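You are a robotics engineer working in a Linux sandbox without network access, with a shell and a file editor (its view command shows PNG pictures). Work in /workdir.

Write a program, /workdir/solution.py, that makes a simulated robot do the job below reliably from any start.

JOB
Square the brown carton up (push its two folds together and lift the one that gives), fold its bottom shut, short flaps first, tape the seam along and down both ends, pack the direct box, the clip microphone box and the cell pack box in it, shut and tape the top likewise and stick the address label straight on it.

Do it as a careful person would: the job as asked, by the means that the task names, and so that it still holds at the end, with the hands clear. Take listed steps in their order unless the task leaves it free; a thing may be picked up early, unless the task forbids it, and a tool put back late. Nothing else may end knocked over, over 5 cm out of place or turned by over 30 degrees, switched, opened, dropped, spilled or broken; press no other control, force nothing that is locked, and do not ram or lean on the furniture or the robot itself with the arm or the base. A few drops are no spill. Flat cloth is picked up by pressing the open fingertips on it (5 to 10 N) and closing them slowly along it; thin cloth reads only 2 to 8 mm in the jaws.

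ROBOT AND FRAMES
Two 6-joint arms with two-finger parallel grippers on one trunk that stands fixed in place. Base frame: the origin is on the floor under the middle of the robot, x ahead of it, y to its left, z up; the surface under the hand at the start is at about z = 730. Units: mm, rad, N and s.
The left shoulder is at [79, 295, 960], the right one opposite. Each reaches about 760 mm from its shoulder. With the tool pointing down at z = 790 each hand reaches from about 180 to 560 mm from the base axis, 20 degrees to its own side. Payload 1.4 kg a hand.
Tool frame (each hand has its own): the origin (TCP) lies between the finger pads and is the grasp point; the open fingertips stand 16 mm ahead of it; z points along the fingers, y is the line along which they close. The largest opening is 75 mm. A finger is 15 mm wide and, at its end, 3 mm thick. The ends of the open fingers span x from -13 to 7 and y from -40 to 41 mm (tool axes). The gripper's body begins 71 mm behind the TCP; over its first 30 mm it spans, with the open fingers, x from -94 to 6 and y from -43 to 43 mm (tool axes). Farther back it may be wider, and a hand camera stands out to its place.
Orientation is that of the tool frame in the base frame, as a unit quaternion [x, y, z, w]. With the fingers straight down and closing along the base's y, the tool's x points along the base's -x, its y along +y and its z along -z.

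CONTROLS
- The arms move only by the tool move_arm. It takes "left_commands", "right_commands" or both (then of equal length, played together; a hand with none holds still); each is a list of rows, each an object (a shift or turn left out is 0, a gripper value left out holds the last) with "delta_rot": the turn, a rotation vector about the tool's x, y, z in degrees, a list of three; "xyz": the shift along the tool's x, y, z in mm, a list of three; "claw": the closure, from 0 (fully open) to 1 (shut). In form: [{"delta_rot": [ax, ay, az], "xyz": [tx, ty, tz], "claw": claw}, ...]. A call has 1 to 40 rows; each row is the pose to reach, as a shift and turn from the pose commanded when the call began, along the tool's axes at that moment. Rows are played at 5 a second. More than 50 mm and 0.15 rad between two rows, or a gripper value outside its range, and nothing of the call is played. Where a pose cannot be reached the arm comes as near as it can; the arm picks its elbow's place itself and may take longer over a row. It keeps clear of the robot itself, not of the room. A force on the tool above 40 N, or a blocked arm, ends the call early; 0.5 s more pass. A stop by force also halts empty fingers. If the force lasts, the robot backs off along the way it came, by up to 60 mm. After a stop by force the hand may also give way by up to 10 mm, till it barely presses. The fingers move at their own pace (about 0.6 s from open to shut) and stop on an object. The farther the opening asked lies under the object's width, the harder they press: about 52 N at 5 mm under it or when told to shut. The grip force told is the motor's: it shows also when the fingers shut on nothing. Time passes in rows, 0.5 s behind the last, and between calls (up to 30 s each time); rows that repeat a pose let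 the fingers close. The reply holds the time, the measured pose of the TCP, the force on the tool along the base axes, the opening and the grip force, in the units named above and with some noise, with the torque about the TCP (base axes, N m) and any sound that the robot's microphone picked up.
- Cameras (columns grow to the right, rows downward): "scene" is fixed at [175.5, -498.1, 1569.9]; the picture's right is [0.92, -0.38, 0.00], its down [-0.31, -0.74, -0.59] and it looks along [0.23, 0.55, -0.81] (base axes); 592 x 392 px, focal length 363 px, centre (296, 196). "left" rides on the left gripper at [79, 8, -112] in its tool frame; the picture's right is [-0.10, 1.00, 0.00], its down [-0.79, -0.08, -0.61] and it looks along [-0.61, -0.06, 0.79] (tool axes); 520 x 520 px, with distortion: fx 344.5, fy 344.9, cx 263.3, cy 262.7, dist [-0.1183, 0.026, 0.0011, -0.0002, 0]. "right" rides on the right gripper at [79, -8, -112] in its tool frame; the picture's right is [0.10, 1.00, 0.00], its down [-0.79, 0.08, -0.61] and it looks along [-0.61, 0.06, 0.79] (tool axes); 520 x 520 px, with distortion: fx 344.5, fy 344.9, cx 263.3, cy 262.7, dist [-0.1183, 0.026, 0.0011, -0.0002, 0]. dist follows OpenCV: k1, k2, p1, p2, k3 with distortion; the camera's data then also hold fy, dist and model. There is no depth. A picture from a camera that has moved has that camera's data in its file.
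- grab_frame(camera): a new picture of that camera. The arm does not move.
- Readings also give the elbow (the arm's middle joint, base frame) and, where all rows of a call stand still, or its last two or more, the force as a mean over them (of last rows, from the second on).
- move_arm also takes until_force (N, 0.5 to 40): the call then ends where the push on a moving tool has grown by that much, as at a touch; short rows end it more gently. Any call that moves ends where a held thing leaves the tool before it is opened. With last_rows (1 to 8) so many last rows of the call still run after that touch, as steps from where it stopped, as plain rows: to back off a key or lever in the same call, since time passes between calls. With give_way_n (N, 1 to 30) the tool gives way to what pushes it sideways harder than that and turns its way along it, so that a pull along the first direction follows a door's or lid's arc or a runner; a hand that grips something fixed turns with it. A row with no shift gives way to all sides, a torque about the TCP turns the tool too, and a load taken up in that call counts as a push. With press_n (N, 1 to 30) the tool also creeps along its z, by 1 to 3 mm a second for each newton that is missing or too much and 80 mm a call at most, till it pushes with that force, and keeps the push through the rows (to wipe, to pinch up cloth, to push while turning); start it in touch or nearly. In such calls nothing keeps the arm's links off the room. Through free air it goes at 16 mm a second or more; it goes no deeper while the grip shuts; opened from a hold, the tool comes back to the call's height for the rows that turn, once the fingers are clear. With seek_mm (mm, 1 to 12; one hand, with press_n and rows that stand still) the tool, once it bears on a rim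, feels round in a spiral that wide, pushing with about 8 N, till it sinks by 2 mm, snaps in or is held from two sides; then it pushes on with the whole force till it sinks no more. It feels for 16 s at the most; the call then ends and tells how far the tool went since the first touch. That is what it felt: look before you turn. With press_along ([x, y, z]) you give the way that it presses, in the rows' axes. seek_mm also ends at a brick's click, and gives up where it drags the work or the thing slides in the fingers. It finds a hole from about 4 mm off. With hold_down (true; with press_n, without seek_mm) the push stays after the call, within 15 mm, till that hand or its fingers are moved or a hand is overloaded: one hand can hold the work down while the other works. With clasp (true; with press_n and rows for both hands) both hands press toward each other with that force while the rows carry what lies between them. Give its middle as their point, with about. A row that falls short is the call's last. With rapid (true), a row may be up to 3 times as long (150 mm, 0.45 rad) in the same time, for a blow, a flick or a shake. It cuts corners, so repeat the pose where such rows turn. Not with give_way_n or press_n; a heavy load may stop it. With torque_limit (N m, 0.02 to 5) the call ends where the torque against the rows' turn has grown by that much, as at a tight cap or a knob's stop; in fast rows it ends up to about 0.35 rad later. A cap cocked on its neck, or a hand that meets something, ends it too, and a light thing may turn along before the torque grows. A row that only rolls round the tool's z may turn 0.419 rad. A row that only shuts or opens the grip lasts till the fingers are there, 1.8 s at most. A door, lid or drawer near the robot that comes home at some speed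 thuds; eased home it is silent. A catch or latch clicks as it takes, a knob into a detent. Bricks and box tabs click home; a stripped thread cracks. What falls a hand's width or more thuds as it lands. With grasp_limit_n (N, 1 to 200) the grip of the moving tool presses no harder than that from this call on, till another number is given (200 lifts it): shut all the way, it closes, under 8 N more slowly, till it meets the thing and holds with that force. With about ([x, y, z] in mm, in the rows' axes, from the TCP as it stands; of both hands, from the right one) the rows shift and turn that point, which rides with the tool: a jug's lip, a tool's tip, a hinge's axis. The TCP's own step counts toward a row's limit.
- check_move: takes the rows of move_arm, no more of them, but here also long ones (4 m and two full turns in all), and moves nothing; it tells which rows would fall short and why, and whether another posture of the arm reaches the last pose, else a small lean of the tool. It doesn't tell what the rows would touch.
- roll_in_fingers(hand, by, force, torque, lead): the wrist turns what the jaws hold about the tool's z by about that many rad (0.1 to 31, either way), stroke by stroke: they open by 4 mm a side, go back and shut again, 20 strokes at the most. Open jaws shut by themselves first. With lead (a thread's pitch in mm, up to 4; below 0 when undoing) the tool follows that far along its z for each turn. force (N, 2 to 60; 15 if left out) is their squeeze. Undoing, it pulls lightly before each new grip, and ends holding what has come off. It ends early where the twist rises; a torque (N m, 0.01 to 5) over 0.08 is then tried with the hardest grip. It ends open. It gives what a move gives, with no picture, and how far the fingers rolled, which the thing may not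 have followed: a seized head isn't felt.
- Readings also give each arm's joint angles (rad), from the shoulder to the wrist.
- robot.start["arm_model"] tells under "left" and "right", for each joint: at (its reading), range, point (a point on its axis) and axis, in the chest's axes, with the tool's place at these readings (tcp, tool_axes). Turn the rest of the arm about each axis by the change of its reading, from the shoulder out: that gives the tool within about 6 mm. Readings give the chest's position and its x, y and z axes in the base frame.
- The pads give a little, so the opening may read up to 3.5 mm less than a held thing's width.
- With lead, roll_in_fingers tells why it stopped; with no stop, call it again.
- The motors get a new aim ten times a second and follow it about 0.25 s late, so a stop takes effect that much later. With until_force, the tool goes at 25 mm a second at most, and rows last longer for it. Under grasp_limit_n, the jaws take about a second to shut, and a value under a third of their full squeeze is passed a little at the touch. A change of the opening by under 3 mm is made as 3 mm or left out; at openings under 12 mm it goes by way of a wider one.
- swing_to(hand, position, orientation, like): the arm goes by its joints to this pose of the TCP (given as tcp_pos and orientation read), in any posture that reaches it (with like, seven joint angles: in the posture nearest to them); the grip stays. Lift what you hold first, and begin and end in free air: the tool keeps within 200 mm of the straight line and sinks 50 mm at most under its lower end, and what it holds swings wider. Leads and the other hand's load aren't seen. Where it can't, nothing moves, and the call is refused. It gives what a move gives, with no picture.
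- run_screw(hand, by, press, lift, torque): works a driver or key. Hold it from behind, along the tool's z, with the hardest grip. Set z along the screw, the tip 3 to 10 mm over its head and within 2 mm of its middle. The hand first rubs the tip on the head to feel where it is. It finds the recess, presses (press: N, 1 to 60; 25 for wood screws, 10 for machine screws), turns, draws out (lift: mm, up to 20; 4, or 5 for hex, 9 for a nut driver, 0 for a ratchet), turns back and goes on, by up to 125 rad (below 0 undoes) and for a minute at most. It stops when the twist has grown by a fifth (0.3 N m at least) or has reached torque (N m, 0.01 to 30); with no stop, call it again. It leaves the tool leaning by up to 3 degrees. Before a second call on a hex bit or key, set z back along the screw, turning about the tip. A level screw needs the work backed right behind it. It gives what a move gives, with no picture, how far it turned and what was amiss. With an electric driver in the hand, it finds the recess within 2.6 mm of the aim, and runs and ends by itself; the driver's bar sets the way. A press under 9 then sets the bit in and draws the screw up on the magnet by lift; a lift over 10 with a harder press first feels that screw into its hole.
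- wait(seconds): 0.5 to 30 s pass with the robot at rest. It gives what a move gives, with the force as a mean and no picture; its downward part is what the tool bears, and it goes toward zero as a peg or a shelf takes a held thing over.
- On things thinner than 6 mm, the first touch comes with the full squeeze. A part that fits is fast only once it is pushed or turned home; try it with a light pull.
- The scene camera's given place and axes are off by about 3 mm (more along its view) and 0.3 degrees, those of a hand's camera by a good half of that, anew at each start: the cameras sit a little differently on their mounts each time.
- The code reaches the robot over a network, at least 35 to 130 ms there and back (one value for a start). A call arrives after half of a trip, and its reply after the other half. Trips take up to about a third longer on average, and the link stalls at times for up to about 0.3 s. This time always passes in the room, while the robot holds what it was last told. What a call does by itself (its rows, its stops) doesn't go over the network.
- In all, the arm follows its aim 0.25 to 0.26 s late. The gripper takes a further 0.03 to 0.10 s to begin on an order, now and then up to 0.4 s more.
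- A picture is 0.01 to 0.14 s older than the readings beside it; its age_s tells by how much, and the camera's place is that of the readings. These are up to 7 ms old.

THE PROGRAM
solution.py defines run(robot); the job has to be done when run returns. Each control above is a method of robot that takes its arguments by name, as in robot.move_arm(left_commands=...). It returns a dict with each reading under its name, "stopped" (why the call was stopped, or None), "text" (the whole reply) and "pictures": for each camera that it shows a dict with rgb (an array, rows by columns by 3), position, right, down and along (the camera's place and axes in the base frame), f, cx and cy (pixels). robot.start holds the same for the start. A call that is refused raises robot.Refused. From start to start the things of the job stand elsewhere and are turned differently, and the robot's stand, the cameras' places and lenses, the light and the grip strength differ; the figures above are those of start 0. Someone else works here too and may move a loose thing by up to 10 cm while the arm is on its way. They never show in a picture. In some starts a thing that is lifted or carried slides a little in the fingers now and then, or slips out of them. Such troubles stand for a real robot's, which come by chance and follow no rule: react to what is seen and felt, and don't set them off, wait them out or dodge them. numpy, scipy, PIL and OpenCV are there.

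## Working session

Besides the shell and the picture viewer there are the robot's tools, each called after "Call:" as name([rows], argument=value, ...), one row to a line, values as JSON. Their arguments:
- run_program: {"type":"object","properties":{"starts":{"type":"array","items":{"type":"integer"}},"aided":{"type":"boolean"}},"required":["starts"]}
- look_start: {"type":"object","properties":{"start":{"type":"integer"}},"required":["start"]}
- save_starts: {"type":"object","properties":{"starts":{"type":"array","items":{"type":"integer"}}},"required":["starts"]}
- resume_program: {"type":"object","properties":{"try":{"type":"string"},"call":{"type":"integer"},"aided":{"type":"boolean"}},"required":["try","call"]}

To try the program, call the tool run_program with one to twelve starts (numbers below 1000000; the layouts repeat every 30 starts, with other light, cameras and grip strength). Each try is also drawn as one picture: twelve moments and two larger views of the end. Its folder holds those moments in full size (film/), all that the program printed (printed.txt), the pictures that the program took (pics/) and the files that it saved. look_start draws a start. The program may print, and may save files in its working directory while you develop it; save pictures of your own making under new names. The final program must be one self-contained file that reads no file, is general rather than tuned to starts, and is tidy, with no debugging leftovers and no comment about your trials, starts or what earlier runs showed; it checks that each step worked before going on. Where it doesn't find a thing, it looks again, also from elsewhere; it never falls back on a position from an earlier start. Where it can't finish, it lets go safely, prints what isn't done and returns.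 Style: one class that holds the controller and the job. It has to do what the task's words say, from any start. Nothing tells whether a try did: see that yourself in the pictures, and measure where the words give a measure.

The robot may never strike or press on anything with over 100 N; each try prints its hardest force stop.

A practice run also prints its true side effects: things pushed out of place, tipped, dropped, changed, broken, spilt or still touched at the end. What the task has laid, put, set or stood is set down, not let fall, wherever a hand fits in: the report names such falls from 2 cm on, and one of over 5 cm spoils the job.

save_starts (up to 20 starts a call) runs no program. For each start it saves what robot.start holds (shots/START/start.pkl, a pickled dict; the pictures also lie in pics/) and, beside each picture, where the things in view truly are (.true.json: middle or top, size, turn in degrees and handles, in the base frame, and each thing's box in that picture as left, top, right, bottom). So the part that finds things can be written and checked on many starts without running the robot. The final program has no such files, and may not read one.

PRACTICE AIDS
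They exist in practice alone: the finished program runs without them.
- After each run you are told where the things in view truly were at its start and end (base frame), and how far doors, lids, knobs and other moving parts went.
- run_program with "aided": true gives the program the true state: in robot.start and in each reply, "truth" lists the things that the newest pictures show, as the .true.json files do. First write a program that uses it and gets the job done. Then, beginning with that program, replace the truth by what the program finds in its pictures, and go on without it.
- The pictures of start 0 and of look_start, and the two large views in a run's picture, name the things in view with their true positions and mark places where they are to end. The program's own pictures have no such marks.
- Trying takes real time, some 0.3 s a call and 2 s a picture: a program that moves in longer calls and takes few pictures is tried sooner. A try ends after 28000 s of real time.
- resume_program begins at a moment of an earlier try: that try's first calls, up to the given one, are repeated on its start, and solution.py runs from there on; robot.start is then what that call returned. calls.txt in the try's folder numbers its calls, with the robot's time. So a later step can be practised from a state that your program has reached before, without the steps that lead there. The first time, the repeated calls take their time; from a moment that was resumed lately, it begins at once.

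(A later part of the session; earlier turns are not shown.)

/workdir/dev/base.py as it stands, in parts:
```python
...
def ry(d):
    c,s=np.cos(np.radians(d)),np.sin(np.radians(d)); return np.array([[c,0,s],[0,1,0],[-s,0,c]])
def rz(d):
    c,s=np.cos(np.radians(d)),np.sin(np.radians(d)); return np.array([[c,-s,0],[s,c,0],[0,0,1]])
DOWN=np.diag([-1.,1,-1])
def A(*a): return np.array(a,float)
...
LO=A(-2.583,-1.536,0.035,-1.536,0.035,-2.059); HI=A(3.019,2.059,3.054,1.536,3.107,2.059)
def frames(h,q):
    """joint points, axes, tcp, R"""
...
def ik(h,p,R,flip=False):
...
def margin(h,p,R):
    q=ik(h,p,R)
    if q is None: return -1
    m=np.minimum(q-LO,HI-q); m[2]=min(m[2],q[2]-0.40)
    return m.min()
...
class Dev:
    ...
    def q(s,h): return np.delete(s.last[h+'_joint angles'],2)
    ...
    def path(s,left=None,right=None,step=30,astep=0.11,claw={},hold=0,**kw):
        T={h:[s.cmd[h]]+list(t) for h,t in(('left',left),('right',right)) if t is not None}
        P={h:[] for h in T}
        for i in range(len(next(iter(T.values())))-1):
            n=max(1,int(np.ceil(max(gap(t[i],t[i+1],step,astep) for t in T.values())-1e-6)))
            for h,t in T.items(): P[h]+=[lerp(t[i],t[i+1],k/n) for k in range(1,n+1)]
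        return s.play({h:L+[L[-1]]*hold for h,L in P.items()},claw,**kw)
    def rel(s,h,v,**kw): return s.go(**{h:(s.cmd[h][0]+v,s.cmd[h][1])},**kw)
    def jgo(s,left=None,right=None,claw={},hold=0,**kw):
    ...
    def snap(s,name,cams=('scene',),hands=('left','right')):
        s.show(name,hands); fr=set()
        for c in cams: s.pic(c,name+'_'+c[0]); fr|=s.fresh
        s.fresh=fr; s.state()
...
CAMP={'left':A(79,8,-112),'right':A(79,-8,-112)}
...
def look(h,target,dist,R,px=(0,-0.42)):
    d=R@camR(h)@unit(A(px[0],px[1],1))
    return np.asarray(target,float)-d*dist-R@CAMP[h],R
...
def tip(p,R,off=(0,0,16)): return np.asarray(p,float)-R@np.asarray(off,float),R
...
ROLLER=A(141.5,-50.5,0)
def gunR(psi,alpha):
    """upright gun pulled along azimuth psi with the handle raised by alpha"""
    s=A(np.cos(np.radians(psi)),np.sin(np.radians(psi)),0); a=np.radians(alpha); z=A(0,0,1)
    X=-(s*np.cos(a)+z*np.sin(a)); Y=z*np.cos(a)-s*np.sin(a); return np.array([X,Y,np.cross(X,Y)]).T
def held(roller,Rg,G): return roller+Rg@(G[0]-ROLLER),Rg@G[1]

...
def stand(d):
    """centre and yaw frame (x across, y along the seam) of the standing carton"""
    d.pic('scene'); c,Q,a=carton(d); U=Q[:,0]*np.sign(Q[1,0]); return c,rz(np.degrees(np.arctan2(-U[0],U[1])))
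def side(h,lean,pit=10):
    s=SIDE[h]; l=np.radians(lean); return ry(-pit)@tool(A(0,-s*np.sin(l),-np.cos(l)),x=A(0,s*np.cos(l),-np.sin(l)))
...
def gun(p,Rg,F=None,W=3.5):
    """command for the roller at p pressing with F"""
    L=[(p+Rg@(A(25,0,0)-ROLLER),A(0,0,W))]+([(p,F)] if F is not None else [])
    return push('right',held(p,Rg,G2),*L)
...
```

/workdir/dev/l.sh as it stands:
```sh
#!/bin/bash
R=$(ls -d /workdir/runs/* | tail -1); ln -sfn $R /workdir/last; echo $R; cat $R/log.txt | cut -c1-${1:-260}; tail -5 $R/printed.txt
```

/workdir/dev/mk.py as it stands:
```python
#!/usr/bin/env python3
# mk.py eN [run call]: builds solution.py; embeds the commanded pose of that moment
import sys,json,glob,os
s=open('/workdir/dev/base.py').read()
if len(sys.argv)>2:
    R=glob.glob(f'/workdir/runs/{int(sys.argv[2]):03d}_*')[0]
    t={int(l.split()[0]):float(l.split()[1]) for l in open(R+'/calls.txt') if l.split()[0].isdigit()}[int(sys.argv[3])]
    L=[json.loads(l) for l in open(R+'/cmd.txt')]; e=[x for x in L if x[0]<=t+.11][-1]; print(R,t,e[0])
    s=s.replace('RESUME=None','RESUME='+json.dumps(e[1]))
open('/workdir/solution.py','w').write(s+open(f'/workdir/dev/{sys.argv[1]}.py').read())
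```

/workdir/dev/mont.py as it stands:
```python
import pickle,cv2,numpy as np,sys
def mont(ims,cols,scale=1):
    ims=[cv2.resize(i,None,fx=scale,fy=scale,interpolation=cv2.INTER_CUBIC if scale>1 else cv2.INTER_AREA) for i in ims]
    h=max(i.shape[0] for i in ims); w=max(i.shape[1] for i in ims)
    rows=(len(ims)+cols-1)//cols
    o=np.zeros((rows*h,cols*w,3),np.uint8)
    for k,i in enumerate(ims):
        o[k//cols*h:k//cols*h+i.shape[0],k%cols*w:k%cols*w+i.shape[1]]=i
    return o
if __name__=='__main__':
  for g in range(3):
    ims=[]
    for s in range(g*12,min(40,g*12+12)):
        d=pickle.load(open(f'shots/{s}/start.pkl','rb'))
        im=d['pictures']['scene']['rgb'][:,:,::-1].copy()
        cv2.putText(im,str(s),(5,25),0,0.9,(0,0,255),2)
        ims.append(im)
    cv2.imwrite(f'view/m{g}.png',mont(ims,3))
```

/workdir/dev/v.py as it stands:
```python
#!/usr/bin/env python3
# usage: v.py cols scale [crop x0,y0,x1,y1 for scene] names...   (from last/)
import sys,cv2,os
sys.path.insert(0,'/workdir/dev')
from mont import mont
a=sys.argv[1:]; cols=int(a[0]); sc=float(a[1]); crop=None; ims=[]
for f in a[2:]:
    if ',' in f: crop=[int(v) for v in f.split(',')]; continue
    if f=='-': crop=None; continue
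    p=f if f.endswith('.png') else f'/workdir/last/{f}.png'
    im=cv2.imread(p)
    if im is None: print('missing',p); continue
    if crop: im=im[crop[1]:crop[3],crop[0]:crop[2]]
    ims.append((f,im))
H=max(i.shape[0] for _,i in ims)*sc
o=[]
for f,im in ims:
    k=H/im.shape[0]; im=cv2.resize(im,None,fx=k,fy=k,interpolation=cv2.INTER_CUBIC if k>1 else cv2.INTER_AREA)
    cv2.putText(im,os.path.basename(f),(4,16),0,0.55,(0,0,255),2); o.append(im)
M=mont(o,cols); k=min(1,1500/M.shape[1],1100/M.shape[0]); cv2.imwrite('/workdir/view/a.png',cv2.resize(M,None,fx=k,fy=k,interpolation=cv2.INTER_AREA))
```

```bash
cd /workdir; for e in 14 18 19 21 20 22 23 24 25; do echo "#### e$e"; cat dev/e$e.py; done
```

```text
#### e14
EDGE={'left':A(0,-3,16),'right':A(0,-30,16)}; TH={'left':6,'right':3}
def edge(d,h): p,T=d.pose(h); return p+T@EDGE[h]
def trial(d,name,ll,lr,zr,lift=12,Fs=(3,6,10,14,18,22)):
    d.pic('scene'); c,Q,a=carton(d); U=unit(Q[:,0]*A(1,1,0)); Y=rz(np.degrees(np.arctan2(-U[0],U[1]))); c=A(c[0],c[1],0)
    T={'left':Y@rx(-ll)@DOWN,'right':Y@rx(lr)@DOWN}; Z={'left':6*np.sin(np.radians(ll))-1,'right':zr}; off={h:A(0,0,0) for h in SIDE}
    def P(h,dy,z): return tip(c+SIDE[h]*U*(174+dy)+A(0,0,730+z)+off[h],T[h],EDGE[h])
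    def both(dy,z,**k): d.go(**{h:P(h,dy,z[h] if isinstance(z,dict) else z) for h in SIDE},**k)
    d.jgo(left=P('left',10,70),right=P('right',10,70),claw={'right':.2,'left':1})
    both(8,18); both(8,-1,step=4,hold=1)
    z0={h:edge(d,h)[2]-TH[h]*abs(d.pose(h)[1][2,1])+.5 for h in SIDE}; o=name+f" z0 {z0['left']:.1f} {z0['right']:.1f}"
    for h in SIDE: off[h][2]=z0[h]-730
    off['left']-=U*5
    both(6,{h:Z[h]+4 for h in SIDE},step=5); both(2,Z,step=3,hold=1)
    off['right'][2]+=z0['right']+zr-edge(d,'right')[2]
    for dy in np.arange(0,-12,-1.5):
        hh=edge(d,'right')[2]-z0['right']
        both(dy,Z,step=2,hold=1)
        lag=(d.cmd['right'][0]+d.cmd['right'][1]@EDGE['right']-edge(d,'right'))@U
        if lag>2.2: break
    o+=f" dy{dy} h {edge(d,'left')[2]-z0['left']:.1f} {hh:.1f}>{edge(d,'right')[2]-z0['right']:.1f}"
    E={h:edge(d,h) for h in SIDE}
    def Pf(h,F,up): p=E[h]-SIDE[h]*U*(.35*F+up**2/690)+A(0,0,up); return push(h,tip(p,T[h],EDGE[h]),(p,-SIDE[h]*U*F-A(0,0,2+.1*F)*(h=='left')))
    for F in Fs:
        d.go(left=Pf('left',F,0),right=Pf('right',F,lift*min(1,max(0,F-3)/7)),step=4,hold=1); d.pic('scene'); c2,Q2,a=carton(d)
        e=Q2.T@(edge(d,'right')-A(0,0,z0['right']-730)-c2); f=Q2.T@(edge(d,'left')-A(0,0,z0['left']-730)-c2)
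        o+=f" | F{-d.F('right')@U:.0f} a{a:.1f} r{e[1]-2.4:.0f} l{f[1]+2.4:.0f}"
        if a>4 or (F>5 and -d.F('right')@U<1.5): break
    print(o)
    return E,U,T,off
def run(robot):
    d=Dev(robot)
    d.jgo(left=tip(A(410,35,850),DOWN),right=tip(A(438,-345,850),DOWN),claw={'right':1,'left':1})
    d.go(left=tip(A(410,35,745),DOWN)); d.go(left=tip(A(415,260,745),DOWN),step=12); d.go(left=tip(A(425,200,820),DOWN))
    R=rz(-20)@ry(-15)@DOWN
    d.jgo(left=tip(A(528,18,820),R)); d.go(left=tip(A(528,18,746),R)); d.go(left=tip(A(515,170,746),R),step=12);  d.go(left=tip(A(500,150,850),R))
    E,U,T,off=trial(d,'pop',33,30,9.5); Z=A(0,0,1); a0=carton(d)[2]; foot=A(*E['right'][:2],734)+U*143
    def st(a,sh,F,g):
        c,s=np.cos(np.radians(a)),np.sin(np.radians(a)); p=foot-U*sh-U*(141*c+2*s)+Z*(140*s-g); l=E['left']-U*(sh+.35*F)
        b=np.radians(a*.41); f=U*np.cos(b)+Z*np.sin(b)
        return push('left',tip(l,T['left'],EDGE['left']),(l,-U*F-Z*1.5)),push('right',tip(p,T['right'],EDGE['right']),(p,f*F))
    S=[st(a,0,np.interp(a,(7,20,37,65,90),(16,16,9,5,3.5)),np.interp(a,(15,90),(0,3))) for a in np.linspace(12,90,14)]
    for k in(3,7,14):
        d.path(left=[s[0] for s in S[{3:0,7:3,14:7}[k]:k]],right=[s[1] for s in S[{3:0,7:3,14:7}[k]:k]],step=10,hold=1); d.snap(f'a{k}',('scene','right'))
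    def P(a,lean,N=6,H=2,up=0):
        c,s=np.cos(np.radians(a)),np.sin(np.radians(a)); p=foot-U*(140*c+2)+Z*(140*s+up)
        return push('right',tip(p,rx(lean)@DOWN,EDGE['right']),(p,U*H-Z*N))
    T=rx(-33)@DOWN
    d.go(right=P(95,30))
    d.go(left=tip(A(438,40,745),T)); d.go(left=tip(A(438,140,790),T)); d.jgo(left=HOME['left']); d.snap('a',hands=['right'])
    a=95
    for top in(135,150):
        d.path(right=[P(b,np.interp(b,(100,130),(30,12))) for b in np.linspace(a,top,6)],step=10,hold=2); d.snap(f'p{top}',hands=['right'])
        a=top-58
        d.path(right=[P(b,np.interp(b,(100,130),(30,12)),4,0) for b in np.linspace(top,a,8)],step=10,hold=2); d.snap(f'q{top}',hands=['right'])
    d.go(right=P(a,30,0,0,10)); d.rel('right',A(0,-80,10)); d.snap('r'); d.wait(20); d.snap('r2')
#### e18
def fork(edge,pitch,gam,depth,low=0):
    """right tool with the flap edge depth mm inside the tips and low mm under the middle"""
    B=ry(90-pitch); R=tool(B@rz(gam)@A(1,0,0),y=B@A(0,0,-1))
    return edge+R@A(0,-low,depth-16),R
def run(robot):
    d=Dev(robot); d.pic('scene'); c,Q,_=carton(d)
    def E(a,c): return c+ry(a)@A(-121,0,72)
    piv=c+A(121,0,-74)
    def C(a): return piv-ry(a)@A(121,0,-74)
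    e0=E(0,c); g=20
    d.jgo(right=(A(330,-240,950),DOWN),claw={'right':.4})
    d.jgo(right=fork(e0,58,g,-35,5))
    d.go(right=fork(e0,58,g,28,5),step=10,hold=1); d.snap('a',('scene','right'),['right'])
    d.path(right=[fork(E(a,C(a)),58,g,28,np.interp(a,(0,10),(5,18))) for a in(0,4,10,17,24,32)],step=12,hold=1); d.snap('b',('scene','right'),['right'])
    d.play({'right':[lerp(d.cmd['right'],fork(E(32,C(32)),58,g,28,0),k/5) for k in range(1,6)]},{'right':list(np.linspace(.5,1,5))},grasp_limit_n=15); d.grip('right',1,3); d.snap('c',('scene','right'),['right'])
    c1=A(440,-110,851); L=[]
    for t in np.linspace(0,1,8):
        a=32+58*t; cc=C(32)+(c1-C(32))*min(1,t*1.5); cc[2]=C(a)[2]+10*min(1,4*t)
        L.append(fork(E(a,cc),90-a,g,28))
    d.path(right=L[:4],hold=1); d.snap('d',hands=['right'])
    d.path(right=L[4:],hold=1); d.snap('e',hands=['right'])
    d.go(right=fork(E(90,c1),0,g,28),step=4,hold=1); d.snap('f',hands=['right'])
    d.grip('right',.6,3); d.go(right=fork(E(90,c1),20,g,-10)); d.jgo(right=(A(330,-340,990),DOWN)); d.snap('g',hands=['right'])
#### e19
def run(robot):
    d=Dev(robot)
    d.grip('right',.6,3); p,R=d.cmd['right']; d.go(right=(p+A(0,0,45),ry(-20)@R)); d.go(right=(A(470,-270,1010),ry(-25)@R)); d.jgo(right=(A(440,-255,985),side('right',50)),claw={'right':1})
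    c,Y=stand(d); d.snap('s',hands=['right'])
    def S(h,a,F=0,r=56,out=0):
        s=SIDE[h]; t=np.radians(a); al=A(0,-s*np.sin(t),np.cos(t)); n=A(0,s*np.cos(t),np.sin(t))
        p=c+Y@(A(0,s*102,47)+al*r+n*(2+out)); R=Y@side(h,np.interp(a,(0,90,135),(52,45,36)))
        return push(h,tip(p,R,(np.interp(a,(35,60),(-9,6)),0,16)),(p,-Y@n*F))
    d.jgo(left=S('left',0,0,110,60),claw={'left':1}); d.go(**{h:S(h,0,0,56,25) for h in SIDE}); d.go(**{h:S(h,0,0,56,2) for h in SIDE},step=8,hold=1); d.snap('a')
    a=0
    for top in(45,90,120,135):
        d.path(**{h:[S(h,b,min(5,1+b/4)) for b in np.linspace(a,top,7)[1:]] for h in SIDE},step=10,hold=2); d.snap(f'f{top}'); a=top
        if top>=120:
            a=65; d.path(**{h:[S(h,b,0) for b in np.linspace(top,a,7)[1:]] for h in SIDE},step=10,hold=2); d.snap(f'g{top}')
    d.go(**{h:(d.cmd[h][0]+A(0,SIDE[h]*60,60),d.cmd[h][1]) for h in SIDE}); d.snap('h')
#### e21
def run(robot):
    d=Dev(robot); c,Y=stand(d)
    def S(h,a,F=0,r=56,out=0):
        s=SIDE[h]; t=np.radians(a); al=A(0,-s*np.sin(t),np.cos(t)); n=A(0,s*np.cos(t),np.sin(t))
        p=c+Y@(A(0,s*102,47)+al*r+n*(2+out)); R=Y@side(h,np.interp(a,(0,90,135,160),(52,45,36,25)))
        return push(h,tip(p,R,(np.interp(a,(35,60),(-9,6)),0,16)),(p,-Y@n*F))
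    d.go(**{h:S(h,60) for h in SIDE})
    for k,(top,w) in enumerate(((133,0),(133,25),(133,0),(150,0))):
        d.path(**{h:[S(h,b,4) for b in np.linspace(70,top,7)] for h in SIDE},step=10,hold=2)
        if w: d.wait(w)
        d.snap(f'f{k}',hands=())
        d.path(**{h:[S(h,b,0) for b in np.linspace(top,60,7)[1:]] for h in SIDE},step=30,hold=0); d.snap(f'g{k}',hands=())
        d.wait(10); d.snap(f'h{k}',hands=())
#### e20
def run(robot):
    d=Dev(robot); c,Y=stand(d)
    def Lg(h,a,F=0,r=56,out=0,up=0):
        s=SIDE[h]; t=np.radians(a); al=A(-s*np.sin(t),0,np.cos(t)); n=A(s*np.cos(t),0,np.sin(t))
        p=c+Y@(A(s*72,s*4,51+up)+al*r+n*(2+out+5*np.cos(t))); R=Y@side(h,52,8)
        return push(h,tip(p,R,(6*np.sin(t),0,16)),(p,-Y@n*F))
    d.go(**{h:(d.cmd[h][0]+A(0,SIDE[h]*50,65),d.cmd[h][1]) for h in SIDE})
    d.go(**{h:(d.cmd[h][0]+Y@A(SIDE[h]*100,0,0),Lg(h,0)[1]) for h in SIDE}); d.go(**{h:Lg(h,0,0,56,18) for h in SIDE}); d.go(**{h:Lg(h,0,0,56,2) for h in SIDE},step=8,hold=1); d.snap('a')
    a=0
    for top in(30,45,60,80,90,100):
        d.path(**{h:[Lg(h,b,min(6,1+b/4)) for b in np.linspace(a,top,4)[1:]] for h in SIDE},step=10,hold=2); d.snap(f'f{top}'); a=top
        if abs(d.F('right')).max()>11: return
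    d.path(**{h:[Lg(h,b,0) for b in np.linspace(a,35,7)[1:]] for h in SIDE},step=10,hold=2); d.snap('g')
    d.go(**{h:(d.cmd[h][0]+A(0,SIDE[h]*80,40),d.cmd[h][1]) for h in SIDE}); d.snap('h')
#### e22
def run(robot):
    d=Dev(robot); c,Y=stand(d)
    d.go(**{h:tip(c+Y@A(SIDE[h]*28,SIDE[h]*15,110),side(h,52,8)) for h in SIDE},step=10)
    d.go(**{h:tip(c+Y@A(0,SIDE[h]*110,125),side(h,52,8)) for h in SIDE}); d.snap('a',hands=())
    d.jgo(right=(A(400,-400,950),DOWN))
    takegun(d); d.snap('b',hands=['right']); gshow(d)
    c,Y=stand(d)
    def H(a,F=0,r=52,up=0):
        t=np.radians(a); p=c+Y@A(0,80,51+r*np.cos(t)+2*np.sin(t)+up); w=2*(72-r*np.sin(t))
        return push('left',tip(p,Y@side('left',45,0),(6,0,16)),(p,A(0,0,-F))),1-w/75
    d.go(left=H(48,0,52,25)[0],claw={'left':H(48)[1]})
    S=[H(a,np.interp(a,(45,90),(0,10))) for a in np.linspace(45,90,10)]
    d.play({'left':[s[0] for s in S]+[S[-1][0]]*2},{'left':[s[1] for s in S]+[S[-1][1]]*2}); d.snap('c',('scene','left'))
    psi=90+np.degrees(np.arctan2(Y[1,0],Y[0,0]))
    d.jgo(right=gun(c+Y@A(0,-230,40),gunR(psi,75))); d.go(right=gun(c+Y@A(0,-140,0),gunR(psi,90)),hold=2); d.snap('d',('scene','left','right')); gshow(d)
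#### e23
def run(robot):
    d=Dev(robot); c,Y=stand(d); psi=90+np.degrees(np.arctan2(Y[1,0],Y[0,0]))
    def P(y,z,al,Fy=0,Fz=0): return gun(c+Y@A(4,y,55+z),gunR(psi,al),Y@A(0,Fy,Fz))
    def S(n): d.snap(n,('scene',),['right']); gshow(d)
    d.go(right=P(-118,-50,90),step=6,hold=1); d.go(right=P(-116,-50,90,5),step=4,hold=3); S('a')
    d.go(right=P(-116,-25,90,5),step=5,hold=1); S('b')
    d.go(right=P(-116,-2,88,5),step=5,hold=1); S('c')
    d.path(right=[P(-104-12*np.cos(t),12*np.sin(t),88-8*t,5*np.cos(t),-6*np.sin(t)) for t in np.linspace(0,np.pi/2,6)],step=6,hold=1); S('d')
    d.go(right=P(-50,12,70,2,-8),step=6,hold=1); S('e'); d.pic('left','e_l')
    d.go(right=P(-50,50,70),step=6,hold=1); S('f'); d.pic('left','f_l')
#### e24
def run(robot):
    d=Dev(robot); c,Y=stand(d)
    d.go(**{h:tip(c+Y@A(SIDE[h]*28,SIDE[h]*15,110),side(h,52,8)) for h in SIDE},step=10)
    d.go(**{h:tip(c+Y@A(0,SIDE[h]*110,125),side(h,52,8)) for h in SIDE}); d.snap('a',hands=())
    d.jgo(right=(A(400,-400,950),DOWN))
    takegun(d); d.snap('b',hands=['right']); gshow(d)
    c,Y=stand(d)
    def H(a,F=0,r=52,up=0):
        t=np.radians(a); p=c+Y@A(0,80,51+r*np.cos(t)+2*np.sin(t)+up); w=2*(72-r*np.sin(t))
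        return push('left',tip(p,Y@side('left',45,0),(6,0,16)),(p,A(0,0,-F))),1-w/75
    d.go(left=H(48,0,52,25)[0],claw={'left':H(48)[1]})
    S=[H(a,np.interp(a,(45,90),(0,10))) for a in np.linspace(45,90,10)]
    d.play({'left':[s[0] for s in S]+[S[-1][0]]*2},{'left':[s[1] for s in S]+[S[-1][1]]*2}); d.snap('c',('scene','left'))
    psi=90+np.degrees(np.arctan2(Y[1,0],Y[0,0]))
    d.jgo(right=gun(c+Y@A(0,-230,40),gunR(psi,75))); d.go(right=gun(c+Y@A(0,-140,0),gunR(psi,90)),hold=2); d.snap('d',('scene','left','right')); gshow(d)
    def P(y,z,al,Fy=0,Fz=0): return gun(c+Y@A(4,y,55+z),gunR(psi,al),Y@A(0,Fy,Fz))
    def S(n): d.snap(n,('scene',),['right']); gshow(d)
    d.go(right=P(-118,-50,90),step=6,hold=1); d.go(right=P(-116,-50,90,5),step=4,hold=3); S('a')
    d.go(right=P(-116,-25,90,5),step=5,hold=1); S('b')
    d.go(right=P(-116,-2,88,5),step=5,hold=1); S('c')
    d.path(right=[P(-104-12*np.cos(t),12*np.sin(t),88-8*t,5*np.cos(t),-6*np.sin(t)) for t in np.linspace(0,np.pi/2,6)],step=6,hold=1); S('d')
    d.go(right=P(-50,12,70,2,-8),step=6,hold=1); S('e'); d.pic('left','e_l')
    d.go(right=P(-50,50,70),step=6,hold=1); S('f'); d.pic('left','f_l')
#### e25
def run(robot):
    d=Dev(robot); t=Tape(d)
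    t.to(-116,-2,88,1); t.to(-116,8,86); t.to(-106,20,82); t.to(-86,18,76,n=2,tag='a')
    t.to(-86,12,75,1,-2); t.to(-84,12,75,1,-5); t.to(-80,12,73,1,-7,tag='b')
    for y in(-60,-40): t.to(y,12,70,1,-7)
    d.pic('left','b_l')
    d.rel('left',A(0,15,50),step=8); t.to(-40,12,70,1,-7,tag='c'); d.pic('left','c_l')
    d.rel('left',A(0,100,30)); d.jgo(left=(A(300,420,1000),rz(20)@DOWN))
    for y in(-10,20,50,75,90): t.to(y,12,np.interp(y,(-40,96),(70,50)),1,-7,tag='d')
    t.to(94,13,48,1); t.to(120,14,46,1); t.to(122,-5,45,tag='e'); t.to(116,-8,45,-2)
    for z in(-25,-40,-55): t.to(116,z,45,-2,tag='f')
    for al in(55,65,75,85): t.to(116,-55,al,-2,tag=f'g{al}')
    t.to(150,-55,85,tag='h')
```

```bash
cd /workdir; ls runs | tail -8; ls runs/050*; tail -5 runs/050*/calls.txt; dev/l.sh; ls shots | head -50
```

```text
043_start16
044_start16
045_start16
046_start16
047_start16
048_start16
049_start16
050_start16
a_s.pkl
a_s.png
b_l.pkl
b_l.png
b_s.pkl
b_s.png
c_l.pkl
c_l.png
c_s.pkl
c_s.png
calls.txt
cmd.txt
d_s.pkl
d_s.png
e_s.pkl
e_s.png
f_s.pkl
f_s.png
film
film.png
g55_s.pkl
g55_s.png
g65_s.pkl
g65_s.png
g75_s.pkl
g75_s.png
g85_s.pkl
g85_s.png
h_s.pkl
h_s.png
log.txt
pics
printed.txt
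solution.py
stiff.pkl
234 353.0 s grab_frame
235 354.7 s move_arm
236 354.8 s grab_frame
237 356.7 s move_arm
238 356.8 s grab_frame
/workdir/runs/050_start16
 -116 -2 -> [   3 -113   -3] al89 corr[0 0 1] F[ 1 -1 -4]  C[ 439 -107  852] H[-0   -0.01] 90 90
 -116 8 -> [   3 -115    7] al86 corr[ 0 -1  1] F[ 0 -0 -5]  C[ 439 -107  852] H[-0   -0.01] 90 90
 -106 20 -> [   3 -104   21] al82 corr[ 0 -2  0] F[ 0 -0 -4]  C[ 439 -107  852] H[-0 -0] 90 90
a -86 18 -> [  3 -85  18] al76 corr[ 1 -2  1] F[-1 -1 -4]  C[ 439 -108  852] H[-0 -0] 90 90
 -86 12 -> [ -2 -82   7] al76 corr[ 4 -2  1] F[ 1 -0 -2]  C[ 439 -108  851] H[-0  0] 90 90
 -84 12 -> [  1 -81   6] al76 corr[ 5 -2  1] F[-0 -0 -1] rip C[ 439 -108  851] H[-0  0] 90 90
b -80 12 -> [  1 -79   5] al73 corr[ 6 -2  1] F[-1 -2  1]  C[ 439 -108  851] H[-0  0] 90 90
 -60 12 -> [  2 -61   5] al70 corr[ 7 -2  1] F[-0 -2 -0] rip C[ 439 -108  851] H[-0  0] 90 90
 -40 12 -> [  3 -41   5] al70 corr[ 7 -2  1] F[-1 -1 -0] rip C[ 439 -108  851] H[-0  0] 90 90
c -40 12 -> [  3 -41   5] al70 corr[ 7 -2  1] F[-1 -0 -0]  C[ 438 -108  851] H[-0  0] 90 90
d -10 12 -> [ 5 -8  4] al66 corr[ 6 -2  1] F[-1 -2 -2] rip C[ 439 -108  851] H[-0  0] 90 90
d 20 12 -> [ 3 23  4] al62 corr[ 5 -2  1] F[-0 -1  0] rip C[ 439 -108  851] H[0 0] 90 90
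d 50 12 -> [ 7 57  4] al58 corr[ 3 -2  1] F[-0 -3  0] rip C[ 439 -108  851] H[0 0] 90 90
d 75 12 -> [ 5 83  4] al56 corr[ 2 -2  1] F[-2 -2  0] rip C[ 439 -108  851] H[0 0] 90 90
d 90 12 -> [ 5 99  4] al53 corr[ 1 -2  1] F[-1 -3 -1] rip C[ 439 -108  851] H[0 0] 90 90
 94 13 -> [  7 102  13] al50 corr[-2 -2  1] F[-1 -2 -4]  C[ 439 -108  851] H[0 0] 90 90
 120 14 -> [  3 127  12] al48 corr[-2 -2  2] F[-2 -5 -6]  C[ 439 -107  851] H[0 0] 90 90
e 122 -5 -> [  2 122  -3] al45 corr[-1 -2  1] F[ 0 -2 -4]  C[ 439 -107  851] H[0 0] 90 90
 116 -8 -> [ -1 103  -5] al42 corr[ 1 -2 -1] F[ 1  3 -4]  C[ 439 -114  851] H[0 0] 90 90
f 116 -25 -> [  1 102 -21] al42 corr[ 2 -2 -3] F[-1  1 -3]  C[ 439 -117  851] H[0 0] 90 90
f 116 -40 -> [  2 102 -39] al42 corr[ 3 -2 -4] F[ 1  0 -3]  C[ 439 -117  851] H[0 0] 90 90
f 116 -55 -> [  2 102 -55] al42 corr[ 3 -2 -3] F[-0  1 -4]  C[ 439 -118  851] H[0.01 0  ] 90 90
g55 116 -55 -> [  4  99 -56] al52 corr[ 3 -2 -3] F[ 1  3 -4]  C[ 439 -122  851] H[0.01 0  ] 90 90
g65 116 -55 -> [  3  98 -59] al62 corr[ 3 -2 -1] F[ 1  3 -5]  C[ 439 -129  851] H[0 0] 90 90
g75 116 -55 -> [  4  99 -58] al72 corr[ 3 -2  1] F[ 0  2 -5]  C[ 439 -139  851] H[0 0] 90 90
g85 116 -55 -> [  5 100 -57] al82 corr[ 2 -2  2] F[ 2  3 -3]  C[ 439 -156  851] H[0 0] 90 90
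h 150 -55 -> [  5 149 -53] al85 corr[ 1 -1  1] F[-1 -3 -4] snap C[ 439 -156  851] H[-0  0] 90 90
0
1
10
11
12
13
14
15
16
17
18
19
2
20
21
22
23
24
25
26
27
28
29
3
30
31
32
33
34
35
36
37
38
39
4
5
6
7
8
9
```

```bash
cd /workdir; cat > dev/e26.py <<'EOF'
def run(robot):
    d=Dev(robot); c,Y=stand(d); d.snap('s')
    d.rel('right',A(0,20,120)); d.jgo(right=gun(A(440,-330,930),gunR(90,60))); d.snap('a')
    tg=c+A(0,104,10)
    for k,(ln,dist) in enumerate(((20,230),(35,170))):
        R=side('left',ln,15)
        d.jgo(left=look('left',tg,dist,R),claw={'left':0}); d.snap(f'l{k}',('left',))
EOF
python3 dev/mk.py e26 50 238; python3 dev/dry.py runs/050_start16/h_s.pkl
```

```text
/workdir/runs/050_start16 356.8 356.7
dry ok
```

Call:
resume_program(try="050_start16", call=238, aided=true)

```text
start 16: the program ran to its end; ended at 366 s after 9 calls; force stops 0; side effects: post front bottom is still touched; post gun is still touched; picture: runs/051_start16/film.png
truly, at the start (base frame, mm): brown carton middle [438.0, -86.0, 732.0], turned -90.0 degrees; direct box middle [439.0, 210.0, 748.0], turned 133.0 degrees; brown carton inside top [393.0, -86.0, 803.0], turned -90.0 degrees; clip microphone box middle [405.0, 83.0, 746.0], turned -1.0 degrees; cell pack box middle [526.0, 56.0, 745.0], turned -176.0 degrees; address label middle [621.0, 104.0, 805.0], turned -90.0 degrees; brown carton front bottom flap middle [352.0, -86.0, 732.0], turned to 0.0 degrees (shut 90.0, open 0.0); brown carton left bottom flap middle [356.0, -56.0, 738.0], turned to 0.0 degrees (shut 90.0, open 0.0); brown carton back bottom flap middle [352.0, -226.0, 741.0], turned to 0.0 degrees (shut 90.0, open 0.0); brown carton left wall middle [438.0, -56.0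, 738.0], turned to 2.0 degrees (shut 90.0, open 0.0); brown carton back wall middle [438.0, -226.0, 741.0], turned to 178.0 degrees (shut 90.0, open 0.0); brown carton left top flap middle [520.0, -56.0, 738.0], turned to 0.0 degrees (shut 90.0, open 0.0); brown carton front top flap middle [524.0, -86.0, 732.0], turned to 0.0 degrees (shut 90.0, open 0.0); brown carton back top flap middle [524.0, -226.0, 741.0], turned to 0.0 degrees (shut 90.0, open 0.0); blue tape gun middle [462.0, -472.0, 759.0], turned 10.0 degrees; label feeder middle [659.0, 104.0, 767.0], turned -90.0 degrees
truly, at the end (base frame, mm): brown carton middle [368.0, -159.0, 851.0], turned -89.0 degrees; direct box middle [476.0, 301.0, 748.0], turned 141.0 degrees; brown carton inside top [440.0, -157.0, 896.0], turned -89.0 degrees; clip microphone box middle [429.0, 279.0, 746.0], turned -39.0 degrees; cell pack box middle [551.0, 170.0, 745.0], turned 134.0 degrees; address label middle [621.0, 104.0, 805.0], turned -90.0 degrees; brown carton left bottom flap middle [438.0, -93.0, 898.0], turned to 90.0 degrees (shut 90.0, open 0.0); blue tape gun middle [434.0, -303.0, 1070.0], turned -88.0 degrees; brown carton left wall middle [438.0, -57.0, 851.0], turned to 88.8 degrees (shut 90.0, open 0.0); brown carton front bottom flap middle [404.0, -158.0, 902.0], turned to 90.1 degrees (shut 90.0, open 0.0); brown carton back bottom flap middle [476.0, -159.0, 902.0], turned to 90.3 degrees (shut 90.0, open 0.0); brown carton left top flap middle [438.0, -57.0, 769.0], turned to 0.0 degrees (shut 90.0, open 0.0); brown carton back wall middle [512.0, -159.0, 851.0], turned to 91.2 degrees (shut 90.0, open 0.0); brown carton right bottom flap middle [442.0, -225.0, 898.0], turned to 90.0 degrees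 (shut 90.0, open 0.0); brown carton front top flap middle [368.0, -159.0, 765.0], turned to -0.1 degrees (shut 90.0, open 0.0); brown carton back top flap middle [511.0, -159.0, 765.0], turned to 0.9 degrees (shut 90.0, open 0.0)
truly, parts that move: brown carton front bottom flap turns from 90 (shut) to 0 (open) degrees: 0 at the start, 0 to 90.2 on the way, 90.1 at the end; brown carton left bottom flap turns from 90 (shut) to 0 (open) degrees: 0 at the start, 0 to 90 on the way, 90 at the end; brown carton back bottom flap turns from 90 (shut) to 0 (open) degrees: 0 at the start, 0 to 90.3 on the way, 90.3 at the end; brown carton left wall turns from 90 (shut) to 0 (open) degrees: 2 at the start, 2 to 88.9 on the way, 88.8 at the end; brown carton back wall turns from 90 (shut) to 0 (open) degrees: 178 at the start, 91.1 to 178 on the way, 91.2 at the end; brown carton left top flap turns from 90 (shut) to 0 (open) degrees: 0 at the start, 0 to 0 on the way, 0 at the end; brown carton front top flap turns from 90 (shut) to 0 (open) degrees: 0 at the start, -0.1 to 0.2 on the way, -0.1 at the end; brown carton back top flap turns from 90 (shut) to 0 (open) degrees: 0 at the start, 0 to 0.9 on the way, 0.9 at the end
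```

```bash
cd /workdir; dev/l.sh; python3 dev/v.py 2 1.3 l0_l l1_l 180,90,420,330 s_s a_s
```

```text
/workdir/runs/051_start16
s n=1 t=356.8 | l p=[ 300  420 1000] e=[-0  0 -0] er=0.2 F=[ 0  0 -1] w=40.7 | r p=[ 444   26 1040] e=[ -1  -1 -11] er=2.6 F=[-1 -3 -4] w=21.8
    Bbf=90 Bw=91 Fbf=90 Ftf=0 lbf=90 ltf=0 lw=89 rbf=90 rw=89 C[ 439 -156  851.] U[-0.02  1    0  ] H[-0  0 -1.]
a n=4 t=361.0 | l p=[ 300  420 1000] e=[-0  0 -0] er=0.2 F=[0 0 0] w=40.7 | r p=[ 442 -265 1103] e=[ -1   2 -21] er=4.3 F=[ 2  1 -3] w=21.8
    Bbf=90 Bw=91 Fbf=90 Ftf=0 lbf=90 ltf=0 lw=89 rbf=90 rw=89 C[ 439 -156  851.] U[-0.02  1    0  ] H[-0  0 -1.]
l0 n=6 t=364.9 | l p=[408 -32 967] e=[ 0  1 -0] er=0.6 F=[-2  2 -2] w=74.8 | r p=[ 442 -265 1104] e=[ -2   2 -20] er=4.3 F=[ 1  2 -3] w=21.8
    Bbf=90 Bw=91 Fbf=90 Ftf=0 lbf=90 ltf=0 lw=89 rbf=90 C[ 438 -156  851.] U[-0.02  1    0  ] H[-0  0 -1.]
l1 n=8 t=366.1 | l p=[420 -52 925] e=[ 1 -1  4] er=0.6 F=[0 0 5] w=74.8 | r p=[ 442 -265 1103] e=[ -2   2 -20] er=4.3 F=[ 1 -0 -2] w=21.8
    Bbf=90 Btf=1 Bw=91 Fbf=90 Ftf=-0 lbf=90 ltf=0 lw=89 rbf=90 C[ 440 -159  851.] U[-0.02  1    0  ] H[ 0  0 -1.]
```

View /workdir/view/a.png

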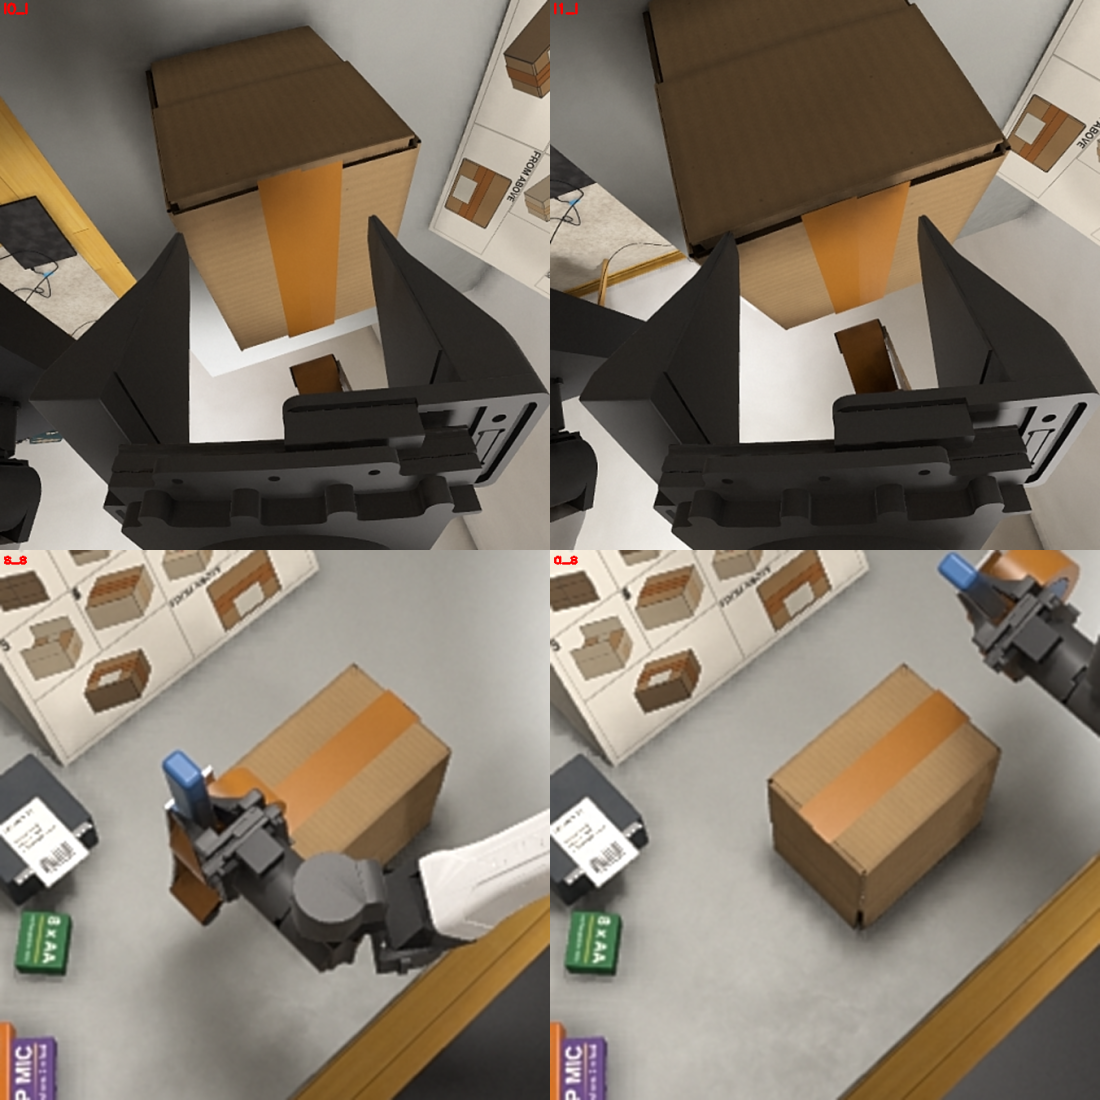

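```bash
cd /workdir; ls runs/050_start16/film; python3 -c "
import cv2
for f in ('runs/050_start16/film.png',): print(cv2.imread(f).shape)"; cat dev/k6.py
```

```text
00_305s.png
01_309s.png
02_313s.png
03_317s.png
04_323s.png
05_333s.png
06_338s.png
07_341s.png
08_345s.png
09_349s.png
10_353s.png
11_357s.png
(1000, 1280, 3)
import sys; sys.path.insert(0,'/workdir/dev')
from base import *
for X in(-40,):
 for eps in(0,15):
  G=(A(X,-17,-2),ry(-eps)@rz(180)@DOWN)
  for c in(A(439,-108,0),A(480,-108,0),A(480,-160,0),A(520,-160,0)):
   for psi in(90,105,120):
    for top in(906,836):
      s=rz(psi)@A(1,0,0); m=[]
      for y,z,al in((-130,-50,88),(-116,0,88),(-100,12,70),(0,12,60),(104,12,50),(116,-50,45),(116,-50,65)):
        m.append(margin('right',*held(c+s*y+A(0,0,top+z),gunR(psi,al),G)))
      if top==906: o=f'{X} {eps} {c[:2]} {psi} {np.array(m)}'
      else: print(o,np.array(m))
```

View /workdir/runs/050_start16/film.png

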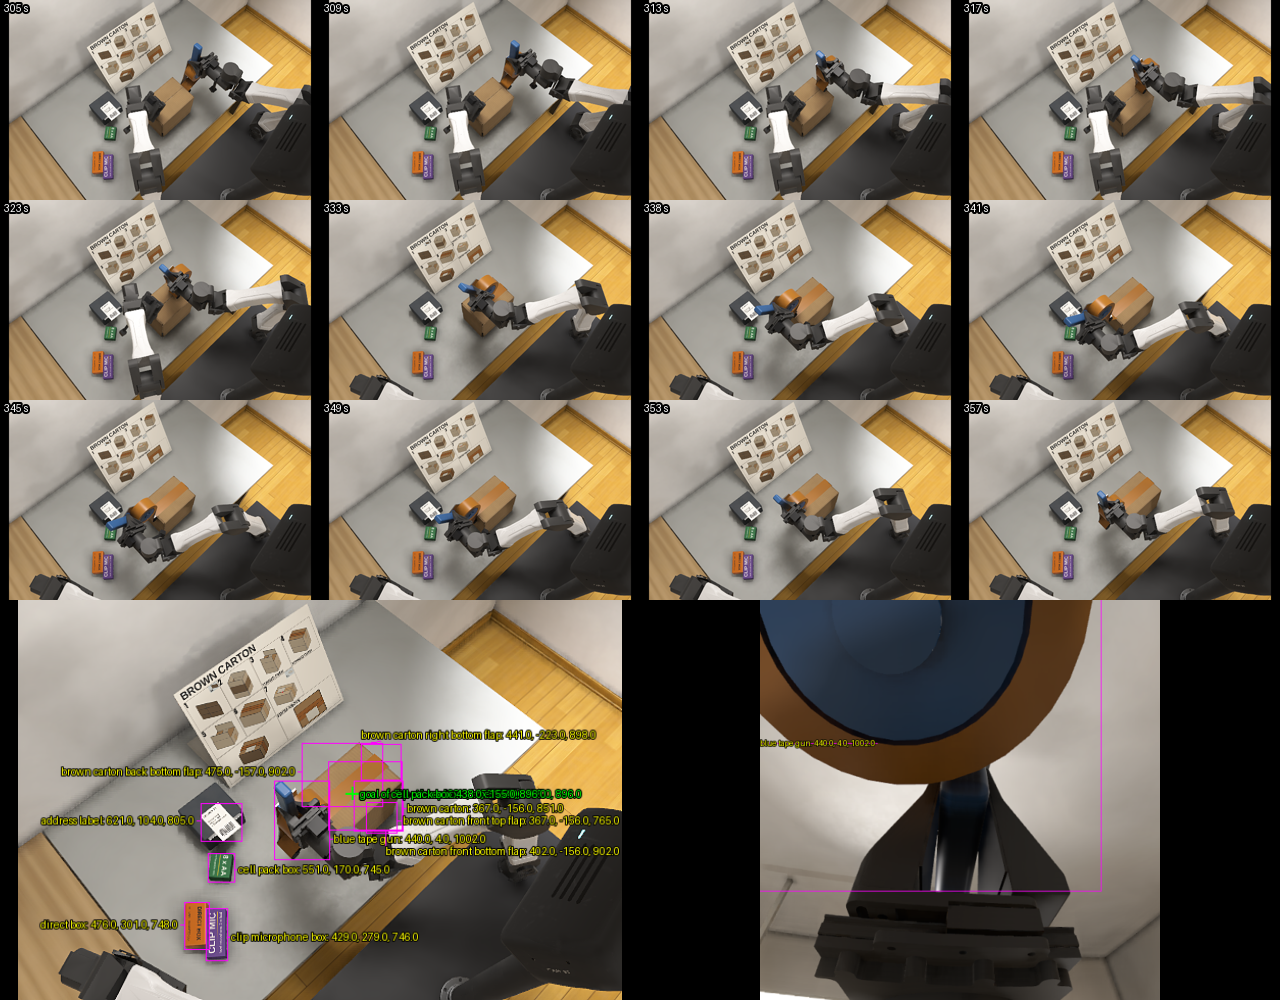

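```bash
cd /workdir; cat > dev/caps.py <<'EOF'
import sys; sys.path.insert(0,'/workdir/dev')
from base import *
def seg(a,b,ra,rb=None,n=6):
    t=np.linspace(0,1,n)[:,None]; rb=ra if rb is None else rb
    return np.hstack([np.asarray(a,float)*(1-t)+np.asarray(b,float)*t,ra*(1-t)+rb*t])
def handballs(h,w=0):
    return np.vstack([seg((-1,0,10),(-1,0,-60),6,16,5),seg((-1,0,10),(-80,0,-65),6,16,6),seg((-44,-30,-85),(-44,30,-85),30,n=3),seg((-80,-30,-80),(-80,30,-80),16,n=3),seg((-8,-30,-80),(-8,30,-80),16,n=3),
      seg((-44,0,-100),(-44,0,-166),38,n=3),seg((0,0,-110),CAMP[h],15,26,4)])
def balls(h,q):
    P,X,p,R=frames(h,q); H=handballs(h); H=np.hstack([p+H[:,:3]@R.T,H[:,3:]])
    return np.vstack([seg(P[0]-A(0,0,50),P[1],48,n=2),seg(P[1],P[2],36,40,7),seg(P[2],P[3],42,36,7),seg(P[3],P[4],36,38,3),H])
GB=np.vstack([[[38+30*np.cos(t),8+30*np.sin(t),0,28] for t in np.arange(8)*np.pi/4],seg((-140,-17,0),(-20,-17,0),18,n=7),seg((60,-30,0),(130,-38,0),28,n=4)])
def gunballs(roller,Rg): return np.hstack([roller+(GB[:,:3]-ROLLER)@Rg.T,GB[:,3:]])
def dist(a,b): return (np.linalg.norm(a[:,None,:3]-b[None,:,:3],axis=2)-a[:,3:]-b[:,3]).min()
def jm(q):
    if q is None: return -1
    m=np.minimum(q-LO,HI-q); m[2]=min(m[2],q[2]-0.40); return m.min()
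EOF
cat > dev/k7.py <<'EOF'
from caps import *
import itertools
res=[]
for xc,yc,psi in itertools.product((440,480,520),(-200,-140,-80,-20),(90,105,120,150,165,180)):
  Y=rz(psi-90); best=None
  # left candidates
  for top in (906,):
   c=A(xc,yc,top); C=[]
   for y in(-60,0,70):
    for lean,az,roll in itertools.product((20,35,50,62),range(-150,31,30),(-90,-45,0,45,90)):
      R=rz(az)@ry(-lean)@rz(roll)@DOWN; P=tip(c+Y@A(55,y,3),R); q=ik('left',*P)
      if jm(q)>.15:
        b=balls('left',q)
        if (b[-30:,2]-b[-30:,3]).min()>top-12: C.append((b,(y,lean,az,roll)))
   for roll,eps,X in ((180,0,-42),(180,-20,-60),(0,0,-72),(0,25,-72),(0,-25,-72)):
    G=(A(X,-17,-2),ry(-eps)@rz(roll)@DOWN)
    m0=min(margin('right',*held(A(xc,yc,t)+Y@A(0,y,z),gunR(psi,al),G)) for t in(906,836) for y,z,al in((-130,-50,88),(-116,0,88),(-90,12,70),(0,12,55),(116,-50,70)))
    if m0<.1: continue
    for al in(0,15,35):
      K=[(A(xc,yc,top)+Y@A(0,116,z),gunR(psi,al)) for z in(12,-50)]
      Q=[ik('right',*held(*k,G)) for k in K]; m=min(m0,*[jm(q) for q in Q],margin('right',*held(A(xc,yc,836)+Y@A(0,116,-50),gunR(psi,al),G)))
      if m<.1: continue
      B=np.vstack([balls('right',q) for q in Q]+[gunballs(*k) for k in K])
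      Br=np.vstack([balls('right',q)[14:] for q in Q]+[gunballs(*k) for k in K]); Br=Br[abs(Br[:,1])<200]; xm=(Br[:,0]-Br[:,3]).min()
      if not C: continue
      dd=[dist(B,b) for b,_ in C]; i=np.argmax(dd)
      res.append((dd[i],xc,yc,psi,roll,eps,al,round(m,2),round(xm),C[i][1]))
res.sort(key=lambda r:-r[0])
for r in [r for r in res if r[3]<=120][:22]+[r for r in res if r[3]>120][:14]: print(round(r[0]),*r[1:])
EOF
cd dev; time python3 k7.py
```

```text
52 480 -80 120 180 0 0 0.16 105 (-60, 50, -30, -90)
51 480 -80 105 180 0 0 0.36 160 (-60, 50, -30, 45)
50 480 -140 105 180 0 0 0.28 158 (-60, 50, -60, -90)
50 520 -80 105 180 0 0 0.42 193 (-60, 50, -60, -90)
50 440 -140 105 180 0 0 0.23 126 (-60, 50, -60, -90)
46 520 -80 120 180 0 0 0.2 136 (-60, 50, -30, -90)
46 520 -20 120 180 0 0 0.43 139 (-60, 50, -30, -90)
43 440 -80 105 180 0 0 0.33 128 (-60, 50, -60, -90)
41 440 -80 90 180 0 15 0.23 196 (-60, 50, -30, 45)
41 440 -140 90 180 0 0 0.19 195 (-60, 50, -60, 45)
40 440 -80 120 180 0 0 0.13 74 (-60, 62, -30, -90)
38 520 -20 105 180 0 15 0.22 197 (0, 35, -30, -90)
38 480 -20 120 180 0 0 0.39 107 (70, 35, -90, 0)
34 440 -20 105 180 0 0 0.15 130 (-60, 50, -30, -90)
33 480 -20 105 180 0 15 0.38 165 (0, 35, -30, -90)
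31 520 -140 105 180 0 0 0.35 190 (-60, 62, -60, -45)
31 480 -140 90 180 0 0 0.32 228 (0, 35, -60, -90)
28 440 -80 120 180 0 15 0.18 79 (70, 50, -90, 45)
28 480 -80 120 180 0 15 0.21 110 (0, 50, 0, 0)
27 480 -80 105 180 0 15 0.36 162 (-60, 50, -60, -90)
26 520 -20 120 180 0 15 0.46 144 (0, 35, -30, -90)
26 440 -140 90 180 0 15 0.19 193 (0, 35, -60, -90)
real	0m6.406s
user	0m6.365s
sys	0m0.043s
```

```bash
cd /workdir; cat > dev/k8.py <<'EOF'
from caps import *
import itertools
# one left pose (in the carton's frame) good for a range of carton places
res=[]
G=(A(-42,-17,-2),rz(180)@DOWN)
for psi in(90,100,105):
 Y=rz(psi-90)
 for al in(0,8):
  S=[]
  for xc,yc,top in itertools.product((440,480),(-80,-130),(906,840)):
    c=A(xc,yc,top); K=[(c+Y@A(0,y,z),gunR(psi,al)) for y,z in((90,12),(118,15),(116,-50))]; Q=[ik('right',*held(*k,G)) for k in K]
    S.append((c,min(jm(q) for q in Q),np.vstack([balls('right',q) for q in Q]+[gunballs(*k) for k in K])))
  print(psi,al,[round(s[1],2) for s in S])
  for x,y,lean,az,roll in itertools.product((0,45),(-70,-35,0),(35,45,55),(-20,-35,-50,-65),(-90,-45,0,45,90)):
    D=[];M=[]
    for c,m,B in S:
      R=rz(az)@ry(-lean)@rz(roll)@DOWN; q=ik('left',*tip(c+Y@A(x,y,3),R)); M.append(jm(q))
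      if M[-1]<.1: break
      b=balls('left',q); D.append(dist(B,b))
      if (b[-30:,2]-b[-30:,3]).min()<c[2]-12: M.append(-1); break
    if min(M)>=.1: res.append((min(D),np.mean(D),psi,al,x,y,lean,az,roll,round(min(M),2)))
res.sort(key=lambda r:-r[0])
for psi in(90,100,105):
  for r in [r for r in res if r[2]==psi][:6]: print(round(r[0]),round(r[1]),*r[2:])
EOF
cd dev; time python3 k8.py
```

```text
AttributeError: 'NoneType' object has no attribute 'degrees'

The above exception was the direct cause of the following exception:

Traceback (most recent call last):
  File "/workdir/dev/k8.py", line 12, in <module>
    S.append((c,min(jm(q) for q in Q),np.vstack([balls('right',q) for q in Q]+[gunballs(*k) for k in K])))
                                                 ~~~~~^^^^^^^^^^^
  File "/workdir/dev/caps.py", line 10, in balls
    P,X,p,R=frames(h,q); H=handballs(h); H=np.hstack([p+H[:,:3]@R.T,H[:,3:]])
            ~~~~~~^^^^^
  File "/workdir/dev/base.py", line 18, in frames
    sg=-SIDE[h]; d=np.degrees(q)
                   ~~~~~~~~~~^^^
TypeError: loop of ufunc does not support argument 0 of type NoneType which has no callable degrees method

real	0m0.272s
user	0m0.439s
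sys	0m0.024s
```

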